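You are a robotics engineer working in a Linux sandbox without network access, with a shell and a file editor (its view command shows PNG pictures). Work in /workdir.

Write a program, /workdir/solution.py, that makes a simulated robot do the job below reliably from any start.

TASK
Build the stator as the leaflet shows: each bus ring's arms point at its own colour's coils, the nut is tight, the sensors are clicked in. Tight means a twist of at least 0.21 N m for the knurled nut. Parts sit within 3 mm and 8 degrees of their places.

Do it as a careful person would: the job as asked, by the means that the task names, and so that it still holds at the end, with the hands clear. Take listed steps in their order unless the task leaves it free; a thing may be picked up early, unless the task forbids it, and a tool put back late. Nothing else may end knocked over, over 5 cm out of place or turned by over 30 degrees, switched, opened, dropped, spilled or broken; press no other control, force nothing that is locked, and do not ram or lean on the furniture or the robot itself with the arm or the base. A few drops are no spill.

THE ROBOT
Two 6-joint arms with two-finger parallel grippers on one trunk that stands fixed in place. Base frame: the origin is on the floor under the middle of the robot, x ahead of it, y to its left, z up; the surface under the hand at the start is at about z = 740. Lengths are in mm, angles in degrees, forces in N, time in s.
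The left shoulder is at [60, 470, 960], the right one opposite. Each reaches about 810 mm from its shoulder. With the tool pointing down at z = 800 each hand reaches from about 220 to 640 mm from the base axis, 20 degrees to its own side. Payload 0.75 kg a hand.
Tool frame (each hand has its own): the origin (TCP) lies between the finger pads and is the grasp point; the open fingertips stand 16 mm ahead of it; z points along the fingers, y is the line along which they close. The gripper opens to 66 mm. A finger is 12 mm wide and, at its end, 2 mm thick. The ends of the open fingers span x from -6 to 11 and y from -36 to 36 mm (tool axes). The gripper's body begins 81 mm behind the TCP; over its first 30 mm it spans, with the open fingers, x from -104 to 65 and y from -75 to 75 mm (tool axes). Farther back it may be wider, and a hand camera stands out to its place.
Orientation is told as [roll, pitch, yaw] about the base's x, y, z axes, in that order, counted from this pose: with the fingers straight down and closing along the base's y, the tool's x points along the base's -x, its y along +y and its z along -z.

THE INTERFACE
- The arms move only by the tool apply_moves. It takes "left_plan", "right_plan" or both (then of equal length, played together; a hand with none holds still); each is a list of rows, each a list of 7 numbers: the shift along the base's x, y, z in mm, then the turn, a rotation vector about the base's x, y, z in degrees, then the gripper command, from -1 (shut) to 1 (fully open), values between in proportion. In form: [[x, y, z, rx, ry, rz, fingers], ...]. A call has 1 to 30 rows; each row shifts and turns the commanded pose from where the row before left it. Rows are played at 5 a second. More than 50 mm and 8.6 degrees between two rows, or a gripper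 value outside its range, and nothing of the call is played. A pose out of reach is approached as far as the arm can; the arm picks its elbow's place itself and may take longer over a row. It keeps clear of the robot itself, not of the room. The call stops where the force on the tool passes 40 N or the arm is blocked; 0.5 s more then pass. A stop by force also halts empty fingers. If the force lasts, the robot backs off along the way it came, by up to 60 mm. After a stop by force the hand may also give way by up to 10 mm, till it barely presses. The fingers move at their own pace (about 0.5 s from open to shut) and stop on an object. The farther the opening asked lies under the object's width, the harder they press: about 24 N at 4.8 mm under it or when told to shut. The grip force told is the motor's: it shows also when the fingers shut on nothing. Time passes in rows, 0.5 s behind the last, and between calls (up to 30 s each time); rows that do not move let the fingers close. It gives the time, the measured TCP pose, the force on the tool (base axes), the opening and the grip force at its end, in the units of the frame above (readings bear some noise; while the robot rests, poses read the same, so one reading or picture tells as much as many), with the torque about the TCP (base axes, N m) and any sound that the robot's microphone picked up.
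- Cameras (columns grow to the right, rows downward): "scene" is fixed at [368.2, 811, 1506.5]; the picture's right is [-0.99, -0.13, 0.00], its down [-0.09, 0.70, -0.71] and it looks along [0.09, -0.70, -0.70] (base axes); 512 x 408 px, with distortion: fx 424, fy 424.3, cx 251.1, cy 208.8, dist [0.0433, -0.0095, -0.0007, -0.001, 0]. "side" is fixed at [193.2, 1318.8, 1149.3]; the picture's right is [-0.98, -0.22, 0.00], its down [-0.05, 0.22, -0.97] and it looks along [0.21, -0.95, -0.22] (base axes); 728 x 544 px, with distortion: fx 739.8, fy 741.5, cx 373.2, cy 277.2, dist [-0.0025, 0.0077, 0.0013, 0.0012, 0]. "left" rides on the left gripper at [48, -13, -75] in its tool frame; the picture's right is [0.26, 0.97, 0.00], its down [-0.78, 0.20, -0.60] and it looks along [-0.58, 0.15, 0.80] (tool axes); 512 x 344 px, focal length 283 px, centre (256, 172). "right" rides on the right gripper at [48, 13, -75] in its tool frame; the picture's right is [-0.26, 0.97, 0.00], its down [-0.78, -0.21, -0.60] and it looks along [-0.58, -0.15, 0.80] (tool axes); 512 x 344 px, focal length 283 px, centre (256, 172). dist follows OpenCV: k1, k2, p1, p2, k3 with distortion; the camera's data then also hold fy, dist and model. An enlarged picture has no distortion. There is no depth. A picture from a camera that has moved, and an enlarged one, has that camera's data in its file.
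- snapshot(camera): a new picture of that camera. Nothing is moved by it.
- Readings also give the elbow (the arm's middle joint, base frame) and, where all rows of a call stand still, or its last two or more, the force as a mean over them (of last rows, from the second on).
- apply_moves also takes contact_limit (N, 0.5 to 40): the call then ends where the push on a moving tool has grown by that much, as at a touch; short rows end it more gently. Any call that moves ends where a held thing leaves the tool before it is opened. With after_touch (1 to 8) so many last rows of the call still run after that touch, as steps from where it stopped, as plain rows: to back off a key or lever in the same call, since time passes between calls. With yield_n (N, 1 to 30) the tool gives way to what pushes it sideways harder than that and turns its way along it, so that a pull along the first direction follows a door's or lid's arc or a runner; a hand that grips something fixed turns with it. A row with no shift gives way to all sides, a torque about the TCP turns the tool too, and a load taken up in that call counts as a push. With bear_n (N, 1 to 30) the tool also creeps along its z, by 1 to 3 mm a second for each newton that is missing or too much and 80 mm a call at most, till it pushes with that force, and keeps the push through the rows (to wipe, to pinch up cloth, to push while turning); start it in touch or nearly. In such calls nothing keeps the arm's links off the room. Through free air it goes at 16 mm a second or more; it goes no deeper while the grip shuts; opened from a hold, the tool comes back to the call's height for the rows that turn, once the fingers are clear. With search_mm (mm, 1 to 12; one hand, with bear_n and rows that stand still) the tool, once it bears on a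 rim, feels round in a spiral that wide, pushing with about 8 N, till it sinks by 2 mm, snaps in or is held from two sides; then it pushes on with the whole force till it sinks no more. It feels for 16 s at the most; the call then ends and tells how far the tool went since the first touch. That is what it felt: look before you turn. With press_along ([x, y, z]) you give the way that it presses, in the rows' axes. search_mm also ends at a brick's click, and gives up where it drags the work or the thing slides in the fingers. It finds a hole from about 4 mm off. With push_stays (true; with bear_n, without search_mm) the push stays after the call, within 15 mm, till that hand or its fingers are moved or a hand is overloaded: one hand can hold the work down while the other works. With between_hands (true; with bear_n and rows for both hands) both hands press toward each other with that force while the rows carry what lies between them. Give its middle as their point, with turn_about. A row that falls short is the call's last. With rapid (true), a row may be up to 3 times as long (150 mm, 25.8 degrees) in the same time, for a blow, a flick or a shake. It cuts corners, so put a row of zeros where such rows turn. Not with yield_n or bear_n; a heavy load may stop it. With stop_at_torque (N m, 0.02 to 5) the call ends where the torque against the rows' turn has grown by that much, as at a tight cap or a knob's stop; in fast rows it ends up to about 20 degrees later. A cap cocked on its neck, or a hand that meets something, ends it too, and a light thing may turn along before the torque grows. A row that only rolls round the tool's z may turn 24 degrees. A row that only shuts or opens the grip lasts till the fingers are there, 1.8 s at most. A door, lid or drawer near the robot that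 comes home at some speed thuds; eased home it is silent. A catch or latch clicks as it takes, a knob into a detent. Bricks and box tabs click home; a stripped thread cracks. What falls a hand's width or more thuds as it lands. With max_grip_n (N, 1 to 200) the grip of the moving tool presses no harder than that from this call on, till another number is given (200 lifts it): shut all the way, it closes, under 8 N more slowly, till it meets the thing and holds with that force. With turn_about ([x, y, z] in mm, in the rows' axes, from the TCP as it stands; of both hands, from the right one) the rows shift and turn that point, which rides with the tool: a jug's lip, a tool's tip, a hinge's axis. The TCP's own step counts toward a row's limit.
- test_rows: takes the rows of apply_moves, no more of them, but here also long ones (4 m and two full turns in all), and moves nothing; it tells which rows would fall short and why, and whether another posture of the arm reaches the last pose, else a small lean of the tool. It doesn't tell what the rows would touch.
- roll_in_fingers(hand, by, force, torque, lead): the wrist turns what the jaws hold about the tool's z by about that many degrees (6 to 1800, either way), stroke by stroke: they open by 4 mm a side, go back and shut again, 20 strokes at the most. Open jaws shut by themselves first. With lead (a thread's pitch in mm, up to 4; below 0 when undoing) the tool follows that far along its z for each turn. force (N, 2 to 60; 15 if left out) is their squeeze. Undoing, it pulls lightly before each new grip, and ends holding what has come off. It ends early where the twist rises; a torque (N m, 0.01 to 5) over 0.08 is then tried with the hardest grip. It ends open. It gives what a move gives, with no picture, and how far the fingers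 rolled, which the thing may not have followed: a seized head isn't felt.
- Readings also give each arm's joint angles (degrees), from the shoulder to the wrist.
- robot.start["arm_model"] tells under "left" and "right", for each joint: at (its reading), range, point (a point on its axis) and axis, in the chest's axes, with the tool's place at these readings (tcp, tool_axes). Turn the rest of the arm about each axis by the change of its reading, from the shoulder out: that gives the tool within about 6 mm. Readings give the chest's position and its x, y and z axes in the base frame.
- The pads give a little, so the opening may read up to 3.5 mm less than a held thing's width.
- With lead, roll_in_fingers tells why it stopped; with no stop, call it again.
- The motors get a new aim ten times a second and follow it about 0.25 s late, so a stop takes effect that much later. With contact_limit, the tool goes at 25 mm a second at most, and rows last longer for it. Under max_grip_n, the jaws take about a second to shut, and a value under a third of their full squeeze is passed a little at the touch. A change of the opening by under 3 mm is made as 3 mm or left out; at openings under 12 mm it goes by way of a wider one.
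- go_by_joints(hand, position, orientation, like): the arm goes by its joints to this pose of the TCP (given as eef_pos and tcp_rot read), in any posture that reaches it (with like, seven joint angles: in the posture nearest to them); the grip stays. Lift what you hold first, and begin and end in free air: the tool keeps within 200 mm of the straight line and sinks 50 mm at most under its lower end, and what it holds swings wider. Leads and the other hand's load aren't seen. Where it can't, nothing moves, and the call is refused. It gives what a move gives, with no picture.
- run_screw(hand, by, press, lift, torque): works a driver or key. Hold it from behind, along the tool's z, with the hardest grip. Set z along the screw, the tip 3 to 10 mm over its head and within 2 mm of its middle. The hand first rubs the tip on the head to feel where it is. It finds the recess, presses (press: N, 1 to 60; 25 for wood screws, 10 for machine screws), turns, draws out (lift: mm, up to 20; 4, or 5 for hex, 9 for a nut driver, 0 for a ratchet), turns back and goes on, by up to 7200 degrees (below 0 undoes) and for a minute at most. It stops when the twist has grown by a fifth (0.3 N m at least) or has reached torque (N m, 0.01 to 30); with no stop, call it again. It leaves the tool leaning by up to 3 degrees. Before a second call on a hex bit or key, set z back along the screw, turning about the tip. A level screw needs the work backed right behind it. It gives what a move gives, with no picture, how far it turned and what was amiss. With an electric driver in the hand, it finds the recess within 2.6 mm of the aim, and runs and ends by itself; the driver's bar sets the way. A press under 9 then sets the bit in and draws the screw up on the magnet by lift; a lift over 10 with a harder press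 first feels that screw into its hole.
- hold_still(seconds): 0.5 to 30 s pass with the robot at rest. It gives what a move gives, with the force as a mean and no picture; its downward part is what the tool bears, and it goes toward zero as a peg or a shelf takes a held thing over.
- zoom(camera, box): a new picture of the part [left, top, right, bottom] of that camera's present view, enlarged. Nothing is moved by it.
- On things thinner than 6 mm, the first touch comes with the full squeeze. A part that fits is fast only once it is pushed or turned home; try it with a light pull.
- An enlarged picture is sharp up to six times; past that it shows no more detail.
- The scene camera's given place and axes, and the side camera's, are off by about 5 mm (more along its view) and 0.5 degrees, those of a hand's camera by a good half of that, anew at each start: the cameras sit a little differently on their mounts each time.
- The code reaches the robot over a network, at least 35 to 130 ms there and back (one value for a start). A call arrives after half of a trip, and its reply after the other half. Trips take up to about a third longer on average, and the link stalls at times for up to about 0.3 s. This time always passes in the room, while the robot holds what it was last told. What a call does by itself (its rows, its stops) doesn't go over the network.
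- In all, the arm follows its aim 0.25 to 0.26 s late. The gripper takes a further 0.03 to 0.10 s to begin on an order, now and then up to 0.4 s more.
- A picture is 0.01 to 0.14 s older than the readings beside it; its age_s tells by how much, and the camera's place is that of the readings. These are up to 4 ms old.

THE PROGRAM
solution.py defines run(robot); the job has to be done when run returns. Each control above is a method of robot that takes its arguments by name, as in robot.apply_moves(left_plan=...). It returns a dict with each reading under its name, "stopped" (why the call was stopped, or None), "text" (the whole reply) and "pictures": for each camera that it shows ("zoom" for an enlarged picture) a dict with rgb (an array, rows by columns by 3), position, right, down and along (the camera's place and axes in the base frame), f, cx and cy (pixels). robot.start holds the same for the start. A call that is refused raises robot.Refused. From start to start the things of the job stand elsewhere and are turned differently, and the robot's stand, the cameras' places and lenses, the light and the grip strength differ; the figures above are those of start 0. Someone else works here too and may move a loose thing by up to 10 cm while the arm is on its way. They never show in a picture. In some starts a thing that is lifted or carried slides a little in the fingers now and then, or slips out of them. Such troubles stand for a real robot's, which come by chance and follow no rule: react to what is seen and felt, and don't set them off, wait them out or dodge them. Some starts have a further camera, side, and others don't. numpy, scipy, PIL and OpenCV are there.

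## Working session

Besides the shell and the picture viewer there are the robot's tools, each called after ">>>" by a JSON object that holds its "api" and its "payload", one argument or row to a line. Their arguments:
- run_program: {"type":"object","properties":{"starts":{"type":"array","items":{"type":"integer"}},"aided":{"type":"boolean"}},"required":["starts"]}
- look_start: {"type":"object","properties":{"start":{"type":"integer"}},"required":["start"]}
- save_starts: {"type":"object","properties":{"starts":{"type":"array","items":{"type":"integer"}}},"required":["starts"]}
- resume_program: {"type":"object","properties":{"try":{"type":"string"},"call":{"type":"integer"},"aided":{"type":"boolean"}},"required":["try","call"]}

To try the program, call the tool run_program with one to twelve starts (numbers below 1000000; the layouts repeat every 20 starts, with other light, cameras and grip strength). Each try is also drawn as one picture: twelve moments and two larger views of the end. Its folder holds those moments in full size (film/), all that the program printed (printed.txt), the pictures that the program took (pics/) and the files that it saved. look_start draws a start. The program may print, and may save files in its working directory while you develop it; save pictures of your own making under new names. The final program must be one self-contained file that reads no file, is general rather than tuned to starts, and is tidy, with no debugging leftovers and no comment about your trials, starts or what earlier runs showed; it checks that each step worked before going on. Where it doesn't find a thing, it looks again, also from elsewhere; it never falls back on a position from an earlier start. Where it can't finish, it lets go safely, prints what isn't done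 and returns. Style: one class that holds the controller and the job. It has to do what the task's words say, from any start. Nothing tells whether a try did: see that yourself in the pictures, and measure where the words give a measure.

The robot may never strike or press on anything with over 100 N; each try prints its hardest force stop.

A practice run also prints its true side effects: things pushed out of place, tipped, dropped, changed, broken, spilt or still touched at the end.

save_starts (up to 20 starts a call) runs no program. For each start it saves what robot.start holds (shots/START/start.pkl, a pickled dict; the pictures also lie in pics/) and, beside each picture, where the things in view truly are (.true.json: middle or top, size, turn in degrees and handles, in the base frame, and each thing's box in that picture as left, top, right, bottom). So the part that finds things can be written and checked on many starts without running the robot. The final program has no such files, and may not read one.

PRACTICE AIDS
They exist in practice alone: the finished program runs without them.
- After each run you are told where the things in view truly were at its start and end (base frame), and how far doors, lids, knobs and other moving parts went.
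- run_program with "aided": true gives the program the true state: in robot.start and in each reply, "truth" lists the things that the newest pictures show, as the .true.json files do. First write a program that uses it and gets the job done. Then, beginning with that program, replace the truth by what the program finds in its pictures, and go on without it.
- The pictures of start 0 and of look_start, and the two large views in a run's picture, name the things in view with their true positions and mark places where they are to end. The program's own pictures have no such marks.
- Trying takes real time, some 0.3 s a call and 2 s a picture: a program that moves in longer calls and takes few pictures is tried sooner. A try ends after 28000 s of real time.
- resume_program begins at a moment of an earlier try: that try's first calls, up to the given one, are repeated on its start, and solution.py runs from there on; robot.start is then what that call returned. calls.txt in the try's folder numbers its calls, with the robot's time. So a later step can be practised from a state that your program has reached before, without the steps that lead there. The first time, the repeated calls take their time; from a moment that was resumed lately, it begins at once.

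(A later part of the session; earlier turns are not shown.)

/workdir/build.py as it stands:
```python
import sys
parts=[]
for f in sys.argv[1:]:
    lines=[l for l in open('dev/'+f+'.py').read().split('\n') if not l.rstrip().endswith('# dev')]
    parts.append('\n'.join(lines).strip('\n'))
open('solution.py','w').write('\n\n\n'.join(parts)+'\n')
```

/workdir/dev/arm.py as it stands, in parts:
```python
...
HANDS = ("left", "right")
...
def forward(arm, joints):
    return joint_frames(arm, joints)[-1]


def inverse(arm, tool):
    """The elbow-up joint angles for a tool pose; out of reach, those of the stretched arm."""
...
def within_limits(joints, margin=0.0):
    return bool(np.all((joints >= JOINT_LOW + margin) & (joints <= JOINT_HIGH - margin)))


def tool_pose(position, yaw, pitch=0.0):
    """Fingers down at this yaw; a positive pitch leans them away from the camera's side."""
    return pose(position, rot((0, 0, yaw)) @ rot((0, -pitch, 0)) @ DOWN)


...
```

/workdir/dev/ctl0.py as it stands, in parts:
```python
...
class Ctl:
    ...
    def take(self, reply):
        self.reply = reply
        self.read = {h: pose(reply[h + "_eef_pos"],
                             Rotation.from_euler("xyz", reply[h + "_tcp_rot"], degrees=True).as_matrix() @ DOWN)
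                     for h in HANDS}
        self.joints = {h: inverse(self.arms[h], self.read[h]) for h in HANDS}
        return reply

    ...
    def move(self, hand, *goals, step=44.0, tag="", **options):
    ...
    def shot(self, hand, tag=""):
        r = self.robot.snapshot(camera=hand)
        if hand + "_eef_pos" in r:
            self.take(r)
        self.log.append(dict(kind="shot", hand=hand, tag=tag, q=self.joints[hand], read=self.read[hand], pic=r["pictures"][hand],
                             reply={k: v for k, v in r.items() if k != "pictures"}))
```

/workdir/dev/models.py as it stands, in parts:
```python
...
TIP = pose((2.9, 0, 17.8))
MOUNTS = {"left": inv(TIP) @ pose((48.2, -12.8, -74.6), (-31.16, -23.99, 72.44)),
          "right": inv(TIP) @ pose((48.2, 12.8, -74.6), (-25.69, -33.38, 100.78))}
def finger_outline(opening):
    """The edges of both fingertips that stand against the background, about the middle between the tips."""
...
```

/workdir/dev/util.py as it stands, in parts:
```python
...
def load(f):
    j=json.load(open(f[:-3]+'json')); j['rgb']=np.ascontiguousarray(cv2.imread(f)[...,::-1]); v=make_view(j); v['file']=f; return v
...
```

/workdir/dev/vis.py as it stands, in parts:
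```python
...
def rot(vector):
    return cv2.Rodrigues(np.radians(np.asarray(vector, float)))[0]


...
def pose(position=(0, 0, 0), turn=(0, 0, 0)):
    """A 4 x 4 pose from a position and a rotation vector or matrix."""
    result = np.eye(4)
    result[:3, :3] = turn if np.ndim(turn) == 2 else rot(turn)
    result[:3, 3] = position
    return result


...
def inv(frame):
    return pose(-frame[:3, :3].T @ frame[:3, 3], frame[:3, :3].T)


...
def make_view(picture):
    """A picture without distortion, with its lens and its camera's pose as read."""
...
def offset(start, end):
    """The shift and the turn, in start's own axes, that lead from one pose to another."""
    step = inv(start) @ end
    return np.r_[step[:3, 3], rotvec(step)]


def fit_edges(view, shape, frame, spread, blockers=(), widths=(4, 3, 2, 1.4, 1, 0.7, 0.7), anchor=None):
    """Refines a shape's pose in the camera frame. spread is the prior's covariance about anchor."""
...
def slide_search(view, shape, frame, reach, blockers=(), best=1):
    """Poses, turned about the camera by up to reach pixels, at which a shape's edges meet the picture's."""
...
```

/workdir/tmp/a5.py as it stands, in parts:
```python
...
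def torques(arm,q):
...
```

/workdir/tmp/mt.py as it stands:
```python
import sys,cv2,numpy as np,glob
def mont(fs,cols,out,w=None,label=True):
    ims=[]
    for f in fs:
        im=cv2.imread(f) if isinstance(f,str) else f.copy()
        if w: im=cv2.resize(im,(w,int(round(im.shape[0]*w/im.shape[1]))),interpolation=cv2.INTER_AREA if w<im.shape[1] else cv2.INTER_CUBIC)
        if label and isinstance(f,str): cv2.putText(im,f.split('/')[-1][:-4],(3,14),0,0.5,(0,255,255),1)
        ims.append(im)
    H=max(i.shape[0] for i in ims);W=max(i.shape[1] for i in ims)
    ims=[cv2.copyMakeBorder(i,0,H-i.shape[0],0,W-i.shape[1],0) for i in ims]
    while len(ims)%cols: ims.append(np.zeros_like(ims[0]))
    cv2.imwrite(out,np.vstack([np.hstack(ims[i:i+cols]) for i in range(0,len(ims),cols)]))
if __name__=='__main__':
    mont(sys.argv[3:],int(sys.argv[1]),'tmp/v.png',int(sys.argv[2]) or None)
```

```bash
cd /workdir; export OMP_NUM_THREADS=1 OPENBLAS_NUM_THREADS=1; cat > tmp/a6.py <<'E'
import sys; sys.path.insert(0,'dev')
from util import *
from arm import *
from a4 import masked
exec(open('tmp/a5.py').read().split('for s in (1,10')[0])
for s in (1,10,15):
    C=pickle.load(open(f'tmp/cal{s}.pkl','rb')); D=pickle.load(open(f'runs/008_start{s}/log.pkl','rb')); arms=D['arms']
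    for h in HANDS:
        arm=arms[h]; M=[m for m in C if m['hand']==h and m['fit']['match']>.5 and m['fit']['count']>300]
        A=inv(MOUNTS[h]); told=TIP@MOUNTS[h]
        ms=[]
        for m in [m for m in D['log'] if m['kind']=='shot' and m['hand']==h][::5]:
            v=make_view(m['pic']); sh=finger_outline(66)
            r=fit_edges(v,sh,slide_search(v,sh,A,25)[0],[5,5,5,.02,.02,.02],anchor=A)
            if r['match']>.7: ms.append(offset(r['pose'],A)[:3])
        print(s,h,len(M),'finger mount',np.median(ms,0),np.std(ms,0),len(ms))
        Q=[inverse(arm,m['tip']@MOUNTS[h]@inv(told)) for m in M]
        TQ=[torques(arm,q) for q in Q]
        cam=[m['tip']@inv(m['fit']['pose']) for m in M]
        W=[np.linalg.cholesky(np.linalg.inv(np.linalg.inv(m['fit']['info']/4+1e-6*np.eye(6))+np.diag([.4,.4,.4,.06,.06,.06])**2)).T for m in M]
        def err(x):
            out=[]
            for q,t,c in zip(Q,TQ,cam):
                qq=q+x[:6]+x[6:12]*t+(x[24:30]*np.sin(np.radians(q))+x[30:36]*np.cos(np.radians(q)))
                a2=(arm[0]+x[36:39],np.array(arm[1])+np.r_[0,x[18],x[19],0,0,0])
                F=forward(a2,qq); F=pose(arm[0])@pose(turn=x[39:42])@pose(-arm[0])@F
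                out.append(offset(F@TIP@pose(x[12:15],x[15:18]),c@A))
            return np.array(out)
        x0=np.zeros(42); J=np.array([(err(x0+d*.01)-err(x0)).ravel()/.01 for d in np.eye(42)]).T; e0=err(x0).ravel()
        from scipy.linalg import block_diag
        WW=block_diag(*W)
        base=np.r_[[3]*6,[1e-4]*6,[3]*3,[.5]*3,[1e-4]*24]
        for name,idx,val in (('none',[],0),('comp',range(6,12),1),('len',[18,19],5),('sin',range(24,36),.5),('basepos',range(36,39),4),('baserot',[39,40],.5),('base',range(36,42),[4,4,4,.5,.5,.5]),('base+comp',[*range(36,42),*range(6,12)],[4,4,4,.5,.5,.5]+[1]*6)):
            sp=base.copy(); sp[list(idx)]=val; x=np.zeros(42)
            for it in range(3):
                e=err(x).ravel(); w=1/(1+(WW@e/2)**2)**.25 if it else np.ones(len(e))
                Aa=np.r_[(WW@J)*w[:,None],np.diag(1/sp)]; x=x-np.linalg.lstsq(Aa,np.r_[WW@e*w,x/sp],rcond=None)[0]
            e=err(x); print('   %-9s'%name,'cost %4.0f'%(np.sum(4*(np.sqrt(1+(WW@e.ravel()/2)**2)-1))),'mad',1.48*np.median(np.abs(e),0),'mnt',x[12:15].round(1),x[list(idx)].round(1) if name!='sin' else '')
E
python3 tmp/a6.py
```

```text
1 left 60 finger mount [-1.04  3.58 -2.57] [0.01 0.02 0.05] 12
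   none      cost  319 mad [0.6  0.44 0.9  0.2  0.18 0.07] mnt [-1.1  3.3 -2.9] []
   comp      cost  280 mad [0.62 0.37 0.75 0.2  0.22 0.06] mnt [-1.1  3.3 -3.5] [ 0.  -0.1  0.2 -0.7  0.1  0. ]
   len       cost  302 mad [0.65 0.4  0.84 0.18 0.17 0.07] mnt [-1.1  3.3 -3.4] [-0.6  1.2]
   sin       cost  254 mad [0.48 0.41 0.77 0.19 0.21 0.08] mnt [-1.1  3.3 -4.2] 
   basepos   cost  228 mad [0.48 0.44 0.81 0.2  0.16 0.07] mnt [-1.   3.3 -3. ] [ 4.2  0.4 -0. ]
   baserot   cost  315 mad [0.62 0.44 0.87 0.18 0.17 0.07] mnt [-1.1  3.3 -2.9] [-0.  -0.2]
   base      cost  211 mad [0.47 0.5  0.72 0.2  0.2  0.07] mnt [-1.   3.3 -3.1] [ 4.5  0.1 -0.8  0.2 -0.   0. ]
   base+comp cost  206 mad [0.53 0.44 0.69 0.21 0.2  0.08] mnt [-1.1  3.3 -3.6] [ 4.3 -0.1 -1.3  0.2  0.   0.   0.  -0.   0.1 -0.3 -0.2  0. ]
1 right 32 finger mount [ 2.51  1.51 -2.78] [0.04 0.03 0.09] 6
   none      cost  224 mad [0.85 1.34 1.39 0.51 0.32 0.18] mnt [ 2.9  1.1 -5.3] []
   comp      cost  201 mad [0.68 1.36 1.24 0.56 0.36 0.17] mnt [ 2.9  1.2 -6.3] [ 0.  -0.1  0.  -0.5 -0.3 -0. ]
   len       cost  169 mad [0.56 0.78 1.25 0.49 0.31 0.18] mnt [ 2.6  1.3 -4.5] [1.4 2.3]
   sin       cost  183 mad [0.52 1.14 1.3  0.55 0.35 0.12] mnt [ 2.8  1.3 -6.9] 
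   basepos   cost  136 mad [0.53 0.84 1.14 0.51 0.32 0.17] mnt [ 2.5  1.5 -4.3] [4.6 1.8 1.7]
   baserot   cost  197 mad [0.65 1.26 0.98 0.46 0.4  0.14] mnt [ 3.   1.  -5.1] [ 0.1 -0.6]
   base      cost  128 mad [0.41 0.78 1.12 0.42 0.34 0.14] mnt [ 2.6  1.4 -4. ] [ 4.2  1.6  1.8 -0.  -0.3 -0. ]
   base+comp cost  123 mad [0.55 0.73 1.01 0.38 0.32 0.13] mnt [ 2.5  1.4 -3.7] [ 4.9  2.1  1.4 -0.  -0.3 -0.  -0.   0.   0.1  0.4 -0.2 -0. ]
10 left 71 finger mount [-2.38  0.17 -2.01] [0.09 0.06 0.32] 12
   none      cost  690 mad [1.38 1.41 0.8  0.24 0.22 0.09] mnt [-2.7  0.5 -3. ] []
   comp      cost  616 mad [1.35 1.24 1.06 0.25 0.34 0.08] mnt [-2.6  0.3 -4.9] [-0.  -0.  -0.1 -0.7 -0.6 -0. ]
   len       cost  540 mad [1.18 0.5  1.01 0.27 0.29 0.08] mnt [-2.7  0.1 -2.4] [1.6 1.6]
   sin       cost  490 mad [0.99 0.6  0.87 0.24 0.36 0.14] mnt [-2.6  0.3 -5.3] 
   basepos   cost  393 mad [0.55 0.32 1.06 0.26 0.3  0.07] mnt [-2.6  0.1 -2.6] [ 3.3 -1.5  1.1]
   baserot   cost  665 mad [1.5  1.56 0.92 0.21 0.24 0.1 ] mnt [-2.6  0.5 -3.3] [-0.1  0.2]
   base      cost  275 mad [0.47 0.43 1.09 0.22 0.28 0.07] mnt [-2.6 -0.  -2.5] [ 4.6 -2.2  0.7  0.5  0.6 -0. ]
   base+comp cost  261 mad [0.46 0.48 1.02 0.22 0.3  0.08] mnt [-2.5 -0.  -3.5] [ 5.3 -2.4 -1.7  0.5  0.8 -0.  -0.   0.  -0.1 -0.3 -0.   0. ]
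10 right 24 finger mount [-1.18  2.35 -4.66] [0.04 0.02 0.11] 7
   none      cost  198 mad [1.33 0.65 1.17 0.28 0.29 0.13] mnt [-1.3  2.6 -7.1] []
   comp      cost  176 mad [1.18 0.91 1.48 0.36 0.34 0.12] mnt [-1.5  2.6 -8.2] [ 0.  -0.  -0.3 -1.  -0.4  0. ]
   len       cost  162 mad [0.85 0.98 1.31 0.29 0.27 0.12] mnt [-1.6  2.5 -3.9] [2.7 1.9]
   sin       cost  134 mad [1.08 0.92 1.43 0.3  0.37 0.18] mnt [-1.4  2.5 -7.9] 
   basepos   cost  112 mad [0.57 0.85 0.99 0.32 0.25 0.16] mnt [-1.4  2.5 -4.8] [4.5 2.4 1.5]
   baserot   cost  103 mad [1.22 0.97 0.78 0.4  0.35 0.13] mnt [-1.4  2.6 -7.1] [ 0.5 -1.2]
   base      cost   82 mad [0.74 0.52 0.79 0.25 0.23 0.15] mnt [-1.5  2.6 -4.2] [ 2.5  2.3  2.6 -0.  -0.6  0. ]
   base+comp cost   78 mad [0.49 0.39 0.62 0.14 0.18 0.14] mnt [-1.4  2.5 -3.8] [ 2.9  3.1  0.9 -0.2 -0.6  0.   0.   0.1 -0.1  0.3 -0.1  0. ]
15 left 62 finger mount [ 2.    0.2  -1.77] [0. 0. 0.] 1
   none      cost  351 mad [0.41 0.7  1.08 0.18 0.2  0.23] mnt [ 2.2 -0.1 -2.4] []
   comp      cost  336 mad [0.48 0.65 0.9  0.17 0.2  0.23] mnt [ 2.2 -0.1 -2.4] [-0.   0.   0.1 -0.3  0.3 -0. ]
   len       cost  334 mad [0.5  0.44 0.84 0.19 0.2  0.23] mnt [ 2.2 -0.2 -2.5] [-0.5 -0.9]
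   sin       cost  260 mad [0.44 0.49 0.92 0.19 0.18 0.12] mnt [ 2.1 -0.1 -2. ] 
   basepos   cost  312 mad [0.46 0.48 0.83 0.19 0.21 0.23] mnt [ 2.1 -0.1 -2.1] [-1.3  0.3  0.4]
   baserot   cost  319 mad [0.42 0.63 0.6  0.2  0.21 0.21] mnt [ 2.1 -0.2 -2. ] [0.2 0.1]
   base      cost  290 mad [0.55 0.49 0.62 0.15 0.17 0.22] mnt [ 2.  -0.1 -2.3] [-1.5 -0.1 -0.6  0.1 -0.1  0. ]
   base+comp cost  280 mad [0.52 0.47 0.63 0.14 0.19 0.2 ] mnt [ 2.  -0.1 -2.2] [-1.6 -0.1  0.3  0.1 -0.1  0.  -0.  -0.   0.1 -0.2 -0.1 -0. ]
15 right 37 finger mount [0.04 1.66 0.68] [0.01 0.01 0.04] 8
   none      cost  116 mad [0.54 0.64 1.08 0.19 0.27 0.1 ] mnt [ 0.2  2.  -1.6] []
   comp      cost  100 mad [0.55 0.52 0.82 0.2  0.28 0.1 ] mnt [ 0.1  1.9 -1.6] [-0.   0.1 -0.1 -0.3 -0.6  0. ]
   len       cost  108 mad [0.58 0.55 0.98 0.2  0.26 0.1 ] mnt [ 0.1  1.9 -0.7] [ 1.  -1.2]
   sin       cost   88 mad [0.53 0.43 0.87 0.19 0.25 0.08] mnt [-0.1  1.9 -1.1] 
   basepos   cost   99 mad [0.67 0.62 0.99 0.18 0.28 0.09] mnt [0.1 1.9 0.5] [-2.1 -0.7  4. ]
   baserot   cost   81 mad [0.41 0.42 0.68 0.15 0.21 0.06] mnt [ 0.3  1.9 -1.7] [-0.4 -0.3]
   base      cost   71 mad [0.39 0.5  0.76 0.15 0.2  0.06] mnt [0.2 1.8 0.2] [-1.5 -0.3  3.4 -0.3 -0.3 -0. ]
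   base+comp cost   69 mad [0.36 0.51 0.7  0.15 0.17 0.04] mnt [ 0.2  1.8 -1.4] [-1.3  0.1  1.1 -0.4 -0.2 -0.   0.   0.  -0.1 -0.6 -0.3 -0. ]
```

```bash
cd /workdir; cat > dev/exp3.py <<'E'
from ctl0 import *  # dev

def run(robot):
    C = Ctl(robot)
    import io, contextlib
    with contextlib.redirect_stdout(io.StringIO()):
        for h, s in (("left", 1), ("right", -1)):
            C.take(robot.go_by_joints(hand=h, position=[330, 520 * s, 980], orientation=[0, 0, 0]))
            C.command[h] = tool_pose((330, 520 * s, 980), 0)
        for h, s in (("left", 1), ("right", -1)):
            arm = C.arms[h]
            for az, r, pitch in ((15, 300, -15), (-22, 310, -15), (-52, 400, -15), (-45, 520, 0), (-20, 490, 0), (8, 470, 0)):
                p = arm[0] + rot((0, 0, az * s)) @ [r, 0, 0]
                T = tool_pose((p[0], p[1], 965), az * s, pitch)
                assert within_limits(inverse(arm, T)), inverse(arm, T)
                C.move(h, T); C.shot(h)
            C.move(h, tool_pose((330, 520 * s, 980), 0))
    for m in C.log: m.pop("reply")
    pickle.dump(dict(log=C.log, truth=robot.start.get("truth"), arms=C.arms), open("log.pkl", "wb"))
E
python3 build.py vis models arm ctl0 exp3
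```

```text
(no output)
```

>>> {"api": "run_program", "payload": {
  "starts": [0,1,2,3,4,5,6,7,8,9]
}}

```text
start 0: the program ran to its end; ended at 27 s after 28 calls; force stops 0; side effects: none; picture: runs/010_start0/film.png
truly, at the start (base frame, mm): stator back iron middle [528.0, 38.0, 789.0], turned -98.0 degrees; red coil middle [425.0, 252.0, 752.0], turned 91.0 degrees; red coil middle [458.0, -210.0, 752.0], turned 95.0 degrees; yellow coil middle [307.0, 183.0, 752.0], turned 138.0 degrees; yellow coil middle [379.0, -202.0, 752.0], turned -89.0 degrees; blue coil middle [528.0, 401.0, 752.0], turned -104.0 degrees; blue coil middle [369.0, -303.0, 752.0], turned 118.0 degrees; red coil middle [318.0, 298.0, 752.0], turned -95.0 degrees; red coil middle [445.0, -297.0, 752.0], turned -19.0 degrees; yellow coil middle [404.0, 340.0, 752.0], turned 170.0 degrees; yellow coil middle [353.0, -75.0, 752.0], turned -173.0 degrees; blue coil middle [428.0, 421.0, 752.0], turned -152.0 degrees; blue coil middle [489.0, -135.0, 752.0], turned 18.0 degrees; red bus ring middle [582.0, 296.0, 744.0], turned -109.0 degrees; yellow bus ring middle [656.0, 436.0, 744.0], turned -163.0 degrees; blue bus ring middle [528.0, 196.0, 744.0], turned 92.0 degrees
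truly, at the end (base frame, mm): stator back iron middle [528.0, 38.0, 789.0], turned -98.0 degrees; red coil middle [425.0, 252.0, 752.0], turned 91.0 degrees; red coil middle [458.0, -210.0, 752.0], turned 95.0 degrees; yellow coil middle [307.0, 183.0, 752.0], turned 138.0 degrees; yellow coil middle [379.0, -202.0, 752.0], turned -89.0 degrees; blue coil middle [528.0, 401.0, 752.0], turned -104.0 degrees; blue coil middle [369.0, -303.0, 752.0], turned 118.0 degrees; red coil middle [318.0, 298.0, 752.0], turned -95.0 degrees; red coil middle [445.0, -297.0, 752.0], turned -19.0 degrees; yellow coil middle [404.0, 340.0, 752.0], turned 170.0 degrees; yellow coil middle [353.0, -75.0, 752.0], turned -173.0 degrees; blue coil middle [428.0, 421.0, 752.0], turned -152.0 degrees; blue coil middle [489.0, -135.0, 752.0], turned 18.0 degrees; red bus ring middle [582.0, 296.0, 744.0], turned -109.0 degrees; yellow bus ring middle [656.0, 436.0, 744.0], turned -163.0 degrees; blue bus ring middle [528.0, 196.0, 744.0], turned 92.0 degrees

start 1: the program ran to its end; ended at 29 s after 28 calls; force stops 0; side effects: none; picture: runs/010_start1/film.png
truly, at the start (base frame, mm): stator back iron middle [430.0, 140.0, 789.0], turned -90.0 degrees; red coil middle [451.0, 304.0, 752.0], turned 176.0 degrees; red coil middle [413.0, -99.0, 752.0], turned 67.0 degrees; yellow coil middle [354.0, 330.0, 752.0], turned 83.0 degrees; yellow coil middle [290.0, -97.0, 752.0], turned -22.0 degrees; blue coil middle [435.0, 495.0, 752.0], turned 55.0 degrees; blue coil middle [324.0, -268.0, 752.0], turned 160.0 degrees; red coil middle [288.0, 402.0, 752.0], turned -139.0 degrees; red coil middle [348.0, -172.0, 752.0], turned -104.0 degrees; yellow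 coil middle [424.0, 402.0, 752.0], turned -88.0 degrees; yellow coil middle [277.0, 31.0, 752.0], turned 10.0 degrees; blue coil middle [384.0, 575.0, 752.0], turned 112.0 degrees; blue coil middle [483.0, -19.0, 752.0], turned 64.0 degrees; red bus ring middle [626.0, 419.0, 744.0], turned 120.0 degrees; yellow bus ring middle [662.0, 560.0, 744.0], turned 168.0 degrees; blue bus ring middle [566.0, 302.0, 744.0], turned -176.0 degrees
truly, at the end (base frame, mm): stator back iron middle [430.0, 140.0, 789.0], turned -90.0 degrees; red coil middle [451.0, 304.0, 752.0], turned 176.0 degrees; red coil middle [413.0, -99.0, 752.0], turned 67.0 degrees; yellow coil middle [354.0, 330.0, 752.0], turned 83.0 degrees; yellow coil middle [290.0, -97.0, 752.0], turned -22.0 degrees; blue coil middle [435.0, 495.0, 752.0], turned 55.0 degrees; blue coil middle [324.0, -268.0, 752.0], turned 160.0 degrees; red coil middle [288.0, 402.0, 752.0], turned -139.0 degrees; red coil middle [348.0, -172.0, 752.0], turned -104.0 degrees; yellow coil middle [424.0, 402.0, 752.0], turned -88.0 degrees; yellow coil middle [277.0, 31.0, 752.0], turned 10.0 degrees; blue coil middle [384.0, 575.0, 752.0], turned 112.0 degrees; blue coil middle [483.0, -19.0, 752.0], turned 64.0 degrees; red bus ring middle [626.0, 419.0, 744.0], turned 120.0 degrees; yellow bus ring middle [662.0, 560.0, 744.0], turned 168.0 degrees; blue bus ring middle [566.0, 302.0, 744.0], turned -176.0 degrees

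start 2: the program ran to its end; ended at 29 s after 28 calls; force stops 0; side effects: none; picture: runs/010_start2/film.png
truly, at the start (base frame, mm): stator back iron middle [475.0, 161.0, 789.0], turned 93.0 degrees; red coil middle [427.0, 356.0, 752.0], turned 48.0 degrees; red coil middle [516.0, 3.0, 752.0], turned -77.0 degrees; yellow coil middle [320.0, 246.0, 752.0], turned -91.0 degrees; yellow coil middle [313.0, -72.0, 752.0], turned -88.0 degrees; blue coil middle [402.0, 527.0, 752.0], turned -113.0 degrees; blue coil middle [283.0, -175.0, 752.0], turned 86.0 degrees; red coil middle [333.0, 383.0, 752.0], turned -62.0 degrees; red coil middle [416.0, -51.0, 752.0], turned -87.0 degrees; yellow coil middle [417.0, 443.0, 752.0], turned 80.0 degrees; yellow coil middle [311.0, -1.0, 752.0], turned -83.0 degrees; blue coil middle [325.0, 568.0, 752.0], turned 164.0 degrees; blue coil middle [420.0, 16.0, 752.0], turned -89.0 degrees; red bus ring middle [549.0, 463.0, 744.0], turned -71.0 degrees; yellow bus ring middle [497.0, 619.0, 744.0], turned 15.0 degrees; blue bus ring middle [545.0, 364.0, 744.0], turned -104.0 degrees
truly, at the end (base frame, mm): stator back iron middle [475.0, 161.0, 789.0], turned 93.0 degrees; red coil middle [427.0, 356.0, 752.0], turned 48.0 degrees; red coil middle [516.0, 3.0, 752.0], turned -77.0 degrees; yellow coil middle [320.0, 246.0, 752.0], turned -91.0 degrees; yellow coil middle [313.0, -72.0, 752.0], turned -88.0 degrees; blue coil middle [402.0, 527.0, 752.0], turned -113.0 degrees; blue coil middle [283.0, -175.0, 752.0], turned 86.0 degrees; red coil middle [333.0, 383.0, 752.0], turned -62.0 degrees; red coil middle [416.0, -51.0, 752.0], turned -87.0 degrees; yellow coil middle [417.0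, 443.0, 752.0], turned 80.0 degrees; yellow coil middle [311.0, -1.0, 752.0], turned -83.0 degrees; blue coil middle [325.0, 568.0, 752.0], turned 164.0 degrees; blue coil middle [420.0, 16.0, 752.0], turned -89.0 degrees; red bus ring middle [549.0, 463.0, 744.0], turned -71.0 degrees; yellow bus ring middle [497.0, 619.0, 744.0], turned 15.0 degrees; blue bus ring middle [545.0, 364.0, 744.0], turned -104.0 degrees

start 3: the program ran to its end; ended at 30 s after 28 calls; force stops 0; side effects: none; picture: runs/010_start3/film.png
truly, at the start (base frame, mm): stator back iron middle [455.0, 136.0, 789.0], turned -92.0 degrees; red coil middle [464.0, 307.0, 752.0], turned -72.0 degrees; red coil middle [552.0, -3.0, 752.0], turned 76.0 degrees; yellow coil middle [299.0, 305.0, 752.0], turned -99.0 degrees; yellow coil middle [455.0, -121.0, 752.0], turned -64.0 degrees; blue coil middle [471.0, 464.0, 752.0], turned -111.0 degrees; blue coil middle [362.0, -263.0, 752.0], turned 28.0 degrees; red coil middle [373.0, 418.0, 752.0], turned -63.0 degrees; red coil middle [360.0, -120.0, 752.0], turned -105.0 degrees; yellow coil middle [444.0, 384.0, 752.0], turned 110.0 degrees; yellow coil middle [379.0, -18.0, 752.0], turned -88.0 degrees; blue coil middle [477.0, 550.0, 752.0], turned -152.0 degrees; blue coil middle [450.0, -38.0, 752.0], turned -70.0 degrees; red bus ring middle [577.0, 417.0, 744.0], turned -79.0 degrees; yellow bus ring middle [650.0, 545.0, 744.0], turned -113.0 degrees; blue bus ring middle [592.0, 287.0, 744.0], turned -108.0 degrees
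truly, at the end (base frame, mm): stator back iron middle [455.0, 136.0, 789.0], turned -92.0 degrees; red coil middle [464.0, 307.0, 752.0], turned -72.0 degrees; red coil middle [552.0, -3.0, 752.0], turned 76.0 degrees; yellow coil middle [299.0, 305.0, 752.0], turned -99.0 degrees; yellow coil middle [455.0, -121.0, 752.0], turned -64.0 degrees; blue coil middle [471.0, 464.0, 752.0], turned -111.0 degrees; blue coil middle [362.0, -263.0, 752.0], turned 28.0 degrees; red coil middle [373.0, 418.0, 752.0], turned -63.0 degrees; red coil middle [360.0, -120.0, 752.0], turned -105.0 degrees; yellow coil middle [444.0, 384.0, 752.0], turned 110.0 degrees; yellow coil middle [379.0, -18.0, 752.0], turned -88.0 degrees; blue coil middle [477.0, 550.0, 752.0], turned -152.0 degrees; blue coil middle [450.0, -38.0, 752.0], turned -70.0 degrees; red bus ring middle [577.0, 417.0, 744.0], turned -79.0 degrees; yellow bus ring middle [650.0, 545.0, 744.0], turned -113.0 degrees; blue bus ring middle [592.0, 287.0, 744.0], turned -108.0 degrees

start 4: the program ran to its end; ended at 30 s after 28 calls; force stops 0; side effects: none; picture: runs/010_start4/film.png
truly, at the start (base frame, mm): stator back iron middle [435.0, 205.0, 789.0], turned -89.0 degrees; red coil middle [408.0, 350.0, 752.0], turned -79.0 degrees; red coil middle [509.0, 48.0, 752.0], turned 116.0 degrees; yellow coil middle [280.0, 367.0, 752.0], turned -102.0 degrees; yellow coil middle [390.0, -75.0, 752.0], turned 11.0 degrees; blue coil middle [382.0, 561.0, 752.0], turned 25.0 degrees; blue coil middle [326.0, -147.0, 752.0], turned 79.0 degrees; red coil middle [337.0, 460.0, 752.0], turned 90.0 degrees; red coil middle [412.0, -195.0, 752.0], turned -106.0 degrees; yellow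 coil middle [415.0, 478.0, 752.0], turned 110.0 degrees; yellow coil middle [325.0, 24.0, 752.0], turned -107.0 degrees; blue coil middle [391.0, 640.0, 752.0], turned 127.0 degrees; blue coil middle [421.0, 42.0, 752.0], turned -50.0 degrees; red bus ring middle [541.0, 451.0, 744.0], turned -99.0 degrees; yellow bus ring middle [582.0, 560.0, 744.0], turned -116.0 degrees; blue bus ring middle [520.0, 349.0, 744.0], turned -84.0 degrees
truly, at the end (base frame, mm): stator back iron middle [435.0, 205.0, 789.0], turned -89.0 degrees; red coil middle [408.0, 350.0, 752.0], turned -79.0 degrees; red coil middle [509.0, 48.0, 752.0], turned 116.0 degrees; yellow coil middle [280.0, 367.0, 752.0], turned -102.0 degrees; yellow coil middle [390.0, -75.0, 752.0], turned 11.0 degrees; blue coil middle [382.0, 561.0, 752.0], turned 25.0 degrees; blue coil middle [326.0, -147.0, 752.0], turned 79.0 degrees; red coil middle [337.0, 460.0, 752.0], turned 90.0 degrees; red coil middle [412.0, -195.0, 752.0], turned -106.0 degrees; yellow coil middle [415.0, 478.0, 752.0], turned 110.0 degrees; yellow coil middle [325.0, 24.0, 752.0], turned -107.0 degrees; blue coil middle [391.0, 640.0, 752.0], turned 127.0 degrees; blue coil middle [421.0, 42.0, 752.0], turned -50.0 degrees; red bus ring middle [541.0, 451.0, 744.0], turned -99.0 degrees; yellow bus ring middle [582.0, 560.0, 744.0], turned -116.0 degrees; blue bus ring middle [520.0, 349.0, 744.0], turned -84.0 degrees

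start 5: the program ran to its end; ended at 30 s after 28 calls; force stops 0; side effects: none; picture: runs/010_start5/film.png
truly, at the start (base frame, mm): stator back iron middle [541.0, 117.0, 789.0], turned 94.0 degrees; red coil middle [462.0, 268.0, 752.0], turned -59.0 degrees; red coil middle [469.0, -117.0, 752.0], turned 132.0 degrees; yellow coil middle [364.0, 286.0, 752.0], turned -63.0 degrees; yellow coil middle [317.0, -154.0, 752.0], turned -167.0 degrees; blue coil middle [449.0, 592.0, 752.0], turned -132.0 degrees; blue coil middle [336.0, -228.0, 752.0], turned 35.0 degrees; red coil middle [362.0, 367.0, 752.0], turned -115.0 degrees; red coil middle [424.0, -200.0, 752.0], turned 39.0 degrees; yellow coil middle [435.0, 408.0, 752.0], turned -88.0 degrees; yellow coil middle [330.0, 67.0, 752.0], turned -97.0 degrees; blue coil middle [468.0, 518.0, 752.0], turned 71.0 degrees; blue coil middle [396.0, -45.0, 752.0], turned -80.0 degrees; red bus ring middle [597.0, 409.0, 744.0], turned -77.0 degrees; yellow bus ring middle [734.0, 513.0, 744.0], turned 32.0 degrees; blue bus ring middle [608.0, 309.0, 744.0], turned -88.0 degrees
truly, at the end (base frame, mm): stator back iron middle [541.0, 117.0, 789.0], turned 94.0 degrees; red coil middle [462.0, 268.0, 752.0], turned -59.0 degrees; red coil middle [469.0, -117.0, 752.0], turned 132.0 degrees; yellow coil middle [364.0, 286.0, 752.0], turned -63.0 degrees; yellow coil middle [317.0, -154.0, 752.0], turned -167.0 degrees; blue coil middle [449.0, 592.0, 752.0], turned -132.0 degrees; blue coil middle [336.0, -228.0, 752.0], turned 35.0 degrees; red coil middle [362.0, 367.0, 752.0], turned -115.0 degrees; red coil middle [424.0, -200.0, 752.0], turned 39.0 degrees; yellow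 coil middle [435.0, 408.0, 752.0], turned -88.0 degrees; yellow coil middle [330.0, 67.0, 752.0], turned -97.0 degrees; blue coil middle [468.0, 518.0, 752.0], turned 71.0 degrees; blue coil middle [396.0, -45.0, 752.0], turned -80.0 degrees; red bus ring middle [597.0, 409.0, 744.0], turned -77.0 degrees; yellow bus ring middle [734.0, 513.0, 744.0], turned 32.0 degrees; blue bus ring middle [608.0, 309.0, 744.0], turned -88.0 degrees

start 6: the program ran to its end; ended at 29 s after 28 calls; force stops 0; side effects: none; picture: runs/010_start6/film.png
truly, at the start (base frame, mm): stator back iron middle [463.0, 36.0, 789.0], turned -88.0 degrees; red coil middle [477.0, 221.0, 752.0], turned -94.0 degrees; red coil middle [482.0, -182.0, 752.0], turned 93.0 degrees; yellow coil middle [310.0, 142.0, 752.0], turned -88.0 degrees; yellow coil middle [305.0, -89.0, 752.0], turned 71.0 degrees; blue coil middle [457.0, 415.0, 752.0], turned -76.0 degrees; blue coil middle [419.0, -371.0, 752.0], turned 92.0 degrees; red coil middle [318.0, 249.0, 752.0], turned 48.0 degrees; red coil middle [489.0, -272.0, 752.0], turned -120.0 degrees; yellow coil middle [516.0, 300.0, 752.0], turned 114.0 degrees; yellow coil middle [358.0, -160.0, 752.0], turned -89.0 degrees; blue coil middle [315.0, 349.0, 752.0], turned -92.0 degrees; blue coil middle [474.0, -107.0, 752.0], turned -27.0 degrees; red bus ring middle [617.0, 374.0, 744.0], turned 117.0 degrees; yellow bus ring middle [676.0, 484.0, 744.0], turned 111.0 degrees; blue bus ring middle [600.0, 182.0, 744.0], turned -101.0 degrees
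truly, at the end (base frame, mm): stator back iron middle [463.0, 36.0, 789.0], turned -88.0 degrees; red coil middle [477.0, 221.0, 752.0], turned -94.0 degrees; red coil middle [482.0, -182.0, 752.0], turned 93.0 degrees; yellow coil middle [310.0, 142.0, 752.0], turned -88.0 degrees; yellow coil middle [305.0, -89.0, 752.0], turned 71.0 degrees; blue coil middle [457.0, 415.0, 752.0], turned -76.0 degrees; blue coil middle [419.0, -371.0, 752.0], turned 92.0 degrees; red coil middle [318.0, 249.0, 752.0], turned 48.0 degrees; red coil middle [489.0, -272.0, 752.0], turned -120.0 degrees; yellow coil middle [516.0, 300.0, 752.0], turned 114.0 degrees; yellow coil middle [358.0, -160.0, 752.0], turned -89.0 degrees; blue coil middle [315.0, 349.0, 752.0], turned -92.0 degrees; blue coil middle [474.0, -107.0, 752.0], turned -27.0 degrees; red bus ring middle [617.0, 374.0, 744.0], turned 117.0 degrees; yellow bus ring middle [676.0, 484.0, 744.0], turned 111.0 degrees; blue bus ring middle [600.0, 182.0, 744.0], turned -101.0 degrees

start 7: the program ran to its end; ended at 29 s after 28 calls; force stops 0; side effects: none; picture: runs/010_start7/film.png
truly, at the start (base frame, mm): stator back iron middle [466.0, 79.0, 789.0], turned -89.0 degrees; red coil middle [442.0, 226.0, 752.0], turned 43.0 degrees; red coil middle [552.0, -143.0, 752.0], turned -144.0 degrees; yellow coil middle [353.0, 228.0, 752.0], turned -101.0 degrees; yellow coil middle [308.0, -99.0, 752.0], turned -82.0 degrees; blue coil middle [510.0, 440.0, 752.0], turned -57.0 degrees; blue coil middle [355.0, -250.0, 752.0], turned 50.0 degrees; red coil middle [336.0, 380.0, 752.0], turned -178.0 degrees; red coil middle [433.0, -161.0, 752.0], turned -50.0 degrees; yellow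 coil middle [435.0, 316.0, 752.0], turned 126.0 degrees; yellow coil middle [297.0, 11.0, 752.0], turned 67.0 degrees; blue coil middle [421.0, 516.0, 752.0], turned 94.0 degrees; blue coil middle [464.0, -67.0, 752.0], turned -144.0 degrees; red bus ring middle [607.0, 347.0, 744.0], turned -111.0 degrees; yellow bus ring middle [552.0, 540.0, 744.0], turned 90.0 degrees; blue bus ring middle [560.0, 240.0, 744.0], turned 57.0 degrees
truly, at the end (base frame, mm): stator back iron middle [466.0, 79.0, 789.0], turned -89.0 degrees; red coil middle [442.0, 226.0, 752.0], turned 43.0 degrees; red coil middle [552.0, -143.0, 752.0], turned -144.0 degrees; yellow coil middle [353.0, 228.0, 752.0], turned -101.0 degrees; yellow coil middle [308.0, -99.0, 752.0], turned -82.0 degrees; blue coil middle [510.0, 440.0, 752.0], turned -57.0 degrees; blue coil middle [355.0, -250.0, 752.0], turned 50.0 degrees; red coil middle [336.0, 380.0, 752.0], turned -178.0 degrees; red coil middle [433.0, -161.0, 752.0], turned -50.0 degrees; yellow coil middle [435.0, 316.0, 752.0], turned 126.0 degrees; yellow coil middle [297.0, 11.0, 752.0], turned 67.0 degrees; blue coil middle [421.0, 516.0, 752.0], turned 94.0 degrees; blue coil middle [464.0, -67.0, 752.0], turned -144.0 degrees; red bus ring middle [607.0, 347.0, 744.0], turned -111.0 degrees; yellow bus ring middle [552.0, 540.0, 744.0], turned 90.0 degrees; blue bus ring middle [560.0, 240.0, 744.0], turned 57.0 degrees

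start 8: the program ran to its end; ended at 29 s after 28 calls; force stops 0; side effects: none; picture: runs/010_start8/film.png
truly, at the start (base frame, mm): stator back iron middle [491.0, 46.0, 789.0], turned -89.0 degrees; red coil middle [461.0, 202.0, 752.0], turned -111.0 degrees; red coil middle [497.0, -184.0, 752.0], turned 72.0 degrees; yellow coil middle [334.0, 115.0, 752.0], turned 138.0 degrees; yellow coil middle [401.0, -248.0, 752.0], turned 37.0 degrees; blue coil middle [455.0, 406.0, 752.0], turned 65.0 degrees; blue coil middle [306.0, -344.0, 752.0], turned -30.0 degrees; red coil middle [381.0, 246.0, 752.0], turned 151.0 degrees; red coil middle [327.0, -199.0, 752.0], turned -101.0 degrees; yellow coil middle [431.0, 324.0, 752.0], turned 111.0 degrees; yellow coil middle [302.0, 17.0, 752.0], turned -126.0 degrees; blue coil middle [349.0, 460.0, 752.0], turned -86.0 degrees; blue coil middle [519.0, -97.0, 752.0], turned 97.0 degrees; red bus ring middle [609.0, 322.0, 744.0], turned -72.0 degrees; yellow bus ring middle [599.0, 493.0, 744.0], turned 140.0 degrees; blue bus ring middle [595.0, 196.0, 744.0], turned -78.0 degrees
truly, at the end (base frame, mm): stator back iron middle [491.0, 46.0, 789.0], turned -89.0 degrees; red coil middle [461.0, 202.0, 752.0], turned -111.0 degrees; red coil middle [497.0, -184.0, 752.0], turned 72.0 degrees; yellow coil middle [334.0, 115.0, 752.0], turned 138.0 degrees; yellow coil middle [401.0, -248.0, 752.0], turned 37.0 degrees; blue coil middle [455.0, 406.0, 752.0], turned 65.0 degrees; blue coil middle [306.0, -344.0, 752.0], turned -30.0 degrees; red coil middle [381.0, 246.0, 752.0], turned 151.0 degrees; red coil middle [327.0, -199.0, 752.0], turned -101.0 degrees; yellow coil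 middle [431.0, 324.0, 752.0], turned 111.0 degrees; yellow coil middle [302.0, 17.0, 752.0], turned -126.0 degrees; blue coil middle [349.0, 460.0, 752.0], turned -86.0 degrees; blue coil middle [519.0, -97.0, 752.0], turned 97.0 degrees; red bus ring middle [609.0, 322.0, 744.0], turned -72.0 degrees; yellow bus ring middle [599.0, 493.0, 744.0], turned 140.0 degrees; blue bus ring middle [595.0, 196.0, 744.0], turned -78.0 degrees

start 9: the program ran to its end; ended at 29 s after 28 calls; force stops 0; side effects: none; picture: runs/010_start9/film.png
truly, at the start (base frame, mm): stator back iron middle [511.0, 166.0, 789.0], turned -91.0 degrees; red coil middle [456.0, 305.0, 752.0], turned -71.0 degrees; red coil middle [449.0, -106.0, 752.0], turned 104.0 degrees; yellow coil middle [307.0, 273.0, 752.0], turned -100.0 degrees; yellow coil middle [317.0, -72.0, 752.0], turned -124.0 degrees; blue coil middle [536.0, 584.0, 752.0], turned 23.0 degrees; blue coil middle [340.0, -160.0, 752.0], turned 58.0 degrees; red coil middle [327.0, 367.0, 752.0], turned 174.0 degrees; red coil middle [487.0, -196.0, 752.0], turned -10.0 degrees; yellow coil middle [469.0, 433.0, 752.0], turned -97.0 degrees; yellow coil middle [393.0, -4.0, 752.0], turned -113.0 degrees; blue coil middle [400.0, 458.0, 752.0], turned 101.0 degrees; blue coil middle [533.0, -3.0, 752.0], turned 142.0 degrees; red bus ring middle [720.0, 348.0, 744.0], turned 67.0 degrees; yellow bus ring middle [584.0, 411.0, 744.0], turned -142.0 degrees; blue bus ring middle [568.0, 310.0, 744.0], turned -87.0 degrees
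truly, at the end (base frame, mm): stator back iron middle [511.0, 166.0, 789.0], turned -91.0 degrees; red coil middle [456.0, 305.0, 752.0], turned -71.0 degrees; red coil middle [449.0, -106.0, 752.0], turned 104.0 degrees; yellow coil middle [307.0, 273.0, 752.0], turned -100.0 degrees; yellow coil middle [317.0, -72.0, 752.0], turned -124.0 degrees; blue coil middle [536.0, 584.0, 752.0], turned 23.0 degrees; blue coil middle [340.0, -160.0, 752.0], turned 58.0 degrees; red coil middle [327.0, 367.0, 752.0], turned 174.0 degrees; red coil middle [487.0, -196.0, 752.0], turned -10.0 degrees; yellow coil middle [469.0, 433.0, 752.0], turned -97.0 degrees; yellow coil middle [393.0, -4.0, 752.0], turned -113.0 degrees; blue coil middle [400.0, 458.0, 752.0], turned 101.0 degrees; blue coil middle [533.0, -3.0, 752.0], turned 142.0 degrees; red bus ring middle [720.0, 348.0, 744.0], turned 67.0 degrees; yellow bus ring middle [584.0, 411.0, 744.0], turned -142.0 degrees; blue bus ring middle [568.0, 310.0, 744.0], turned -87.0 degrees
```

```bash
ls /workdir/runs
```

```text
002_start0
003_start0
004_start15
005_start1
006_start1
007_start12
008_start1
008_start10
008_start15
009_start1
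010_start0
010_start1
010_start2
010_start3
010_start4
010_start5
010_start6
010_start7
010_start8
010_start9
```

```bash
cd /workdir; python3 tmp/mt.py 4 0 runs/010_start5/pics/*left.png runs/010_start5/pics/*right.png | head; ls runs/010_start5/pics | head -50 | tr '\n' ' '
```

```text
000_left.json 000_left.png 000_right.json 000_right.png 000_scene.json 000_scene.png 000_side.json 000_side.png 005_left.json 005_left.png 007_left.json 007_left.png 009_left.json 009_left.png 012_left.json 012_left.png 014_left.json 014_left.png 016_left.json 016_left.png 020_right.json 020_right.png 022_right.json 022_right.png 025_right.json 025_right.png 027_right.json 027_right.png 029_right.json 029_right.png 032_right.json 032_right.png 
```

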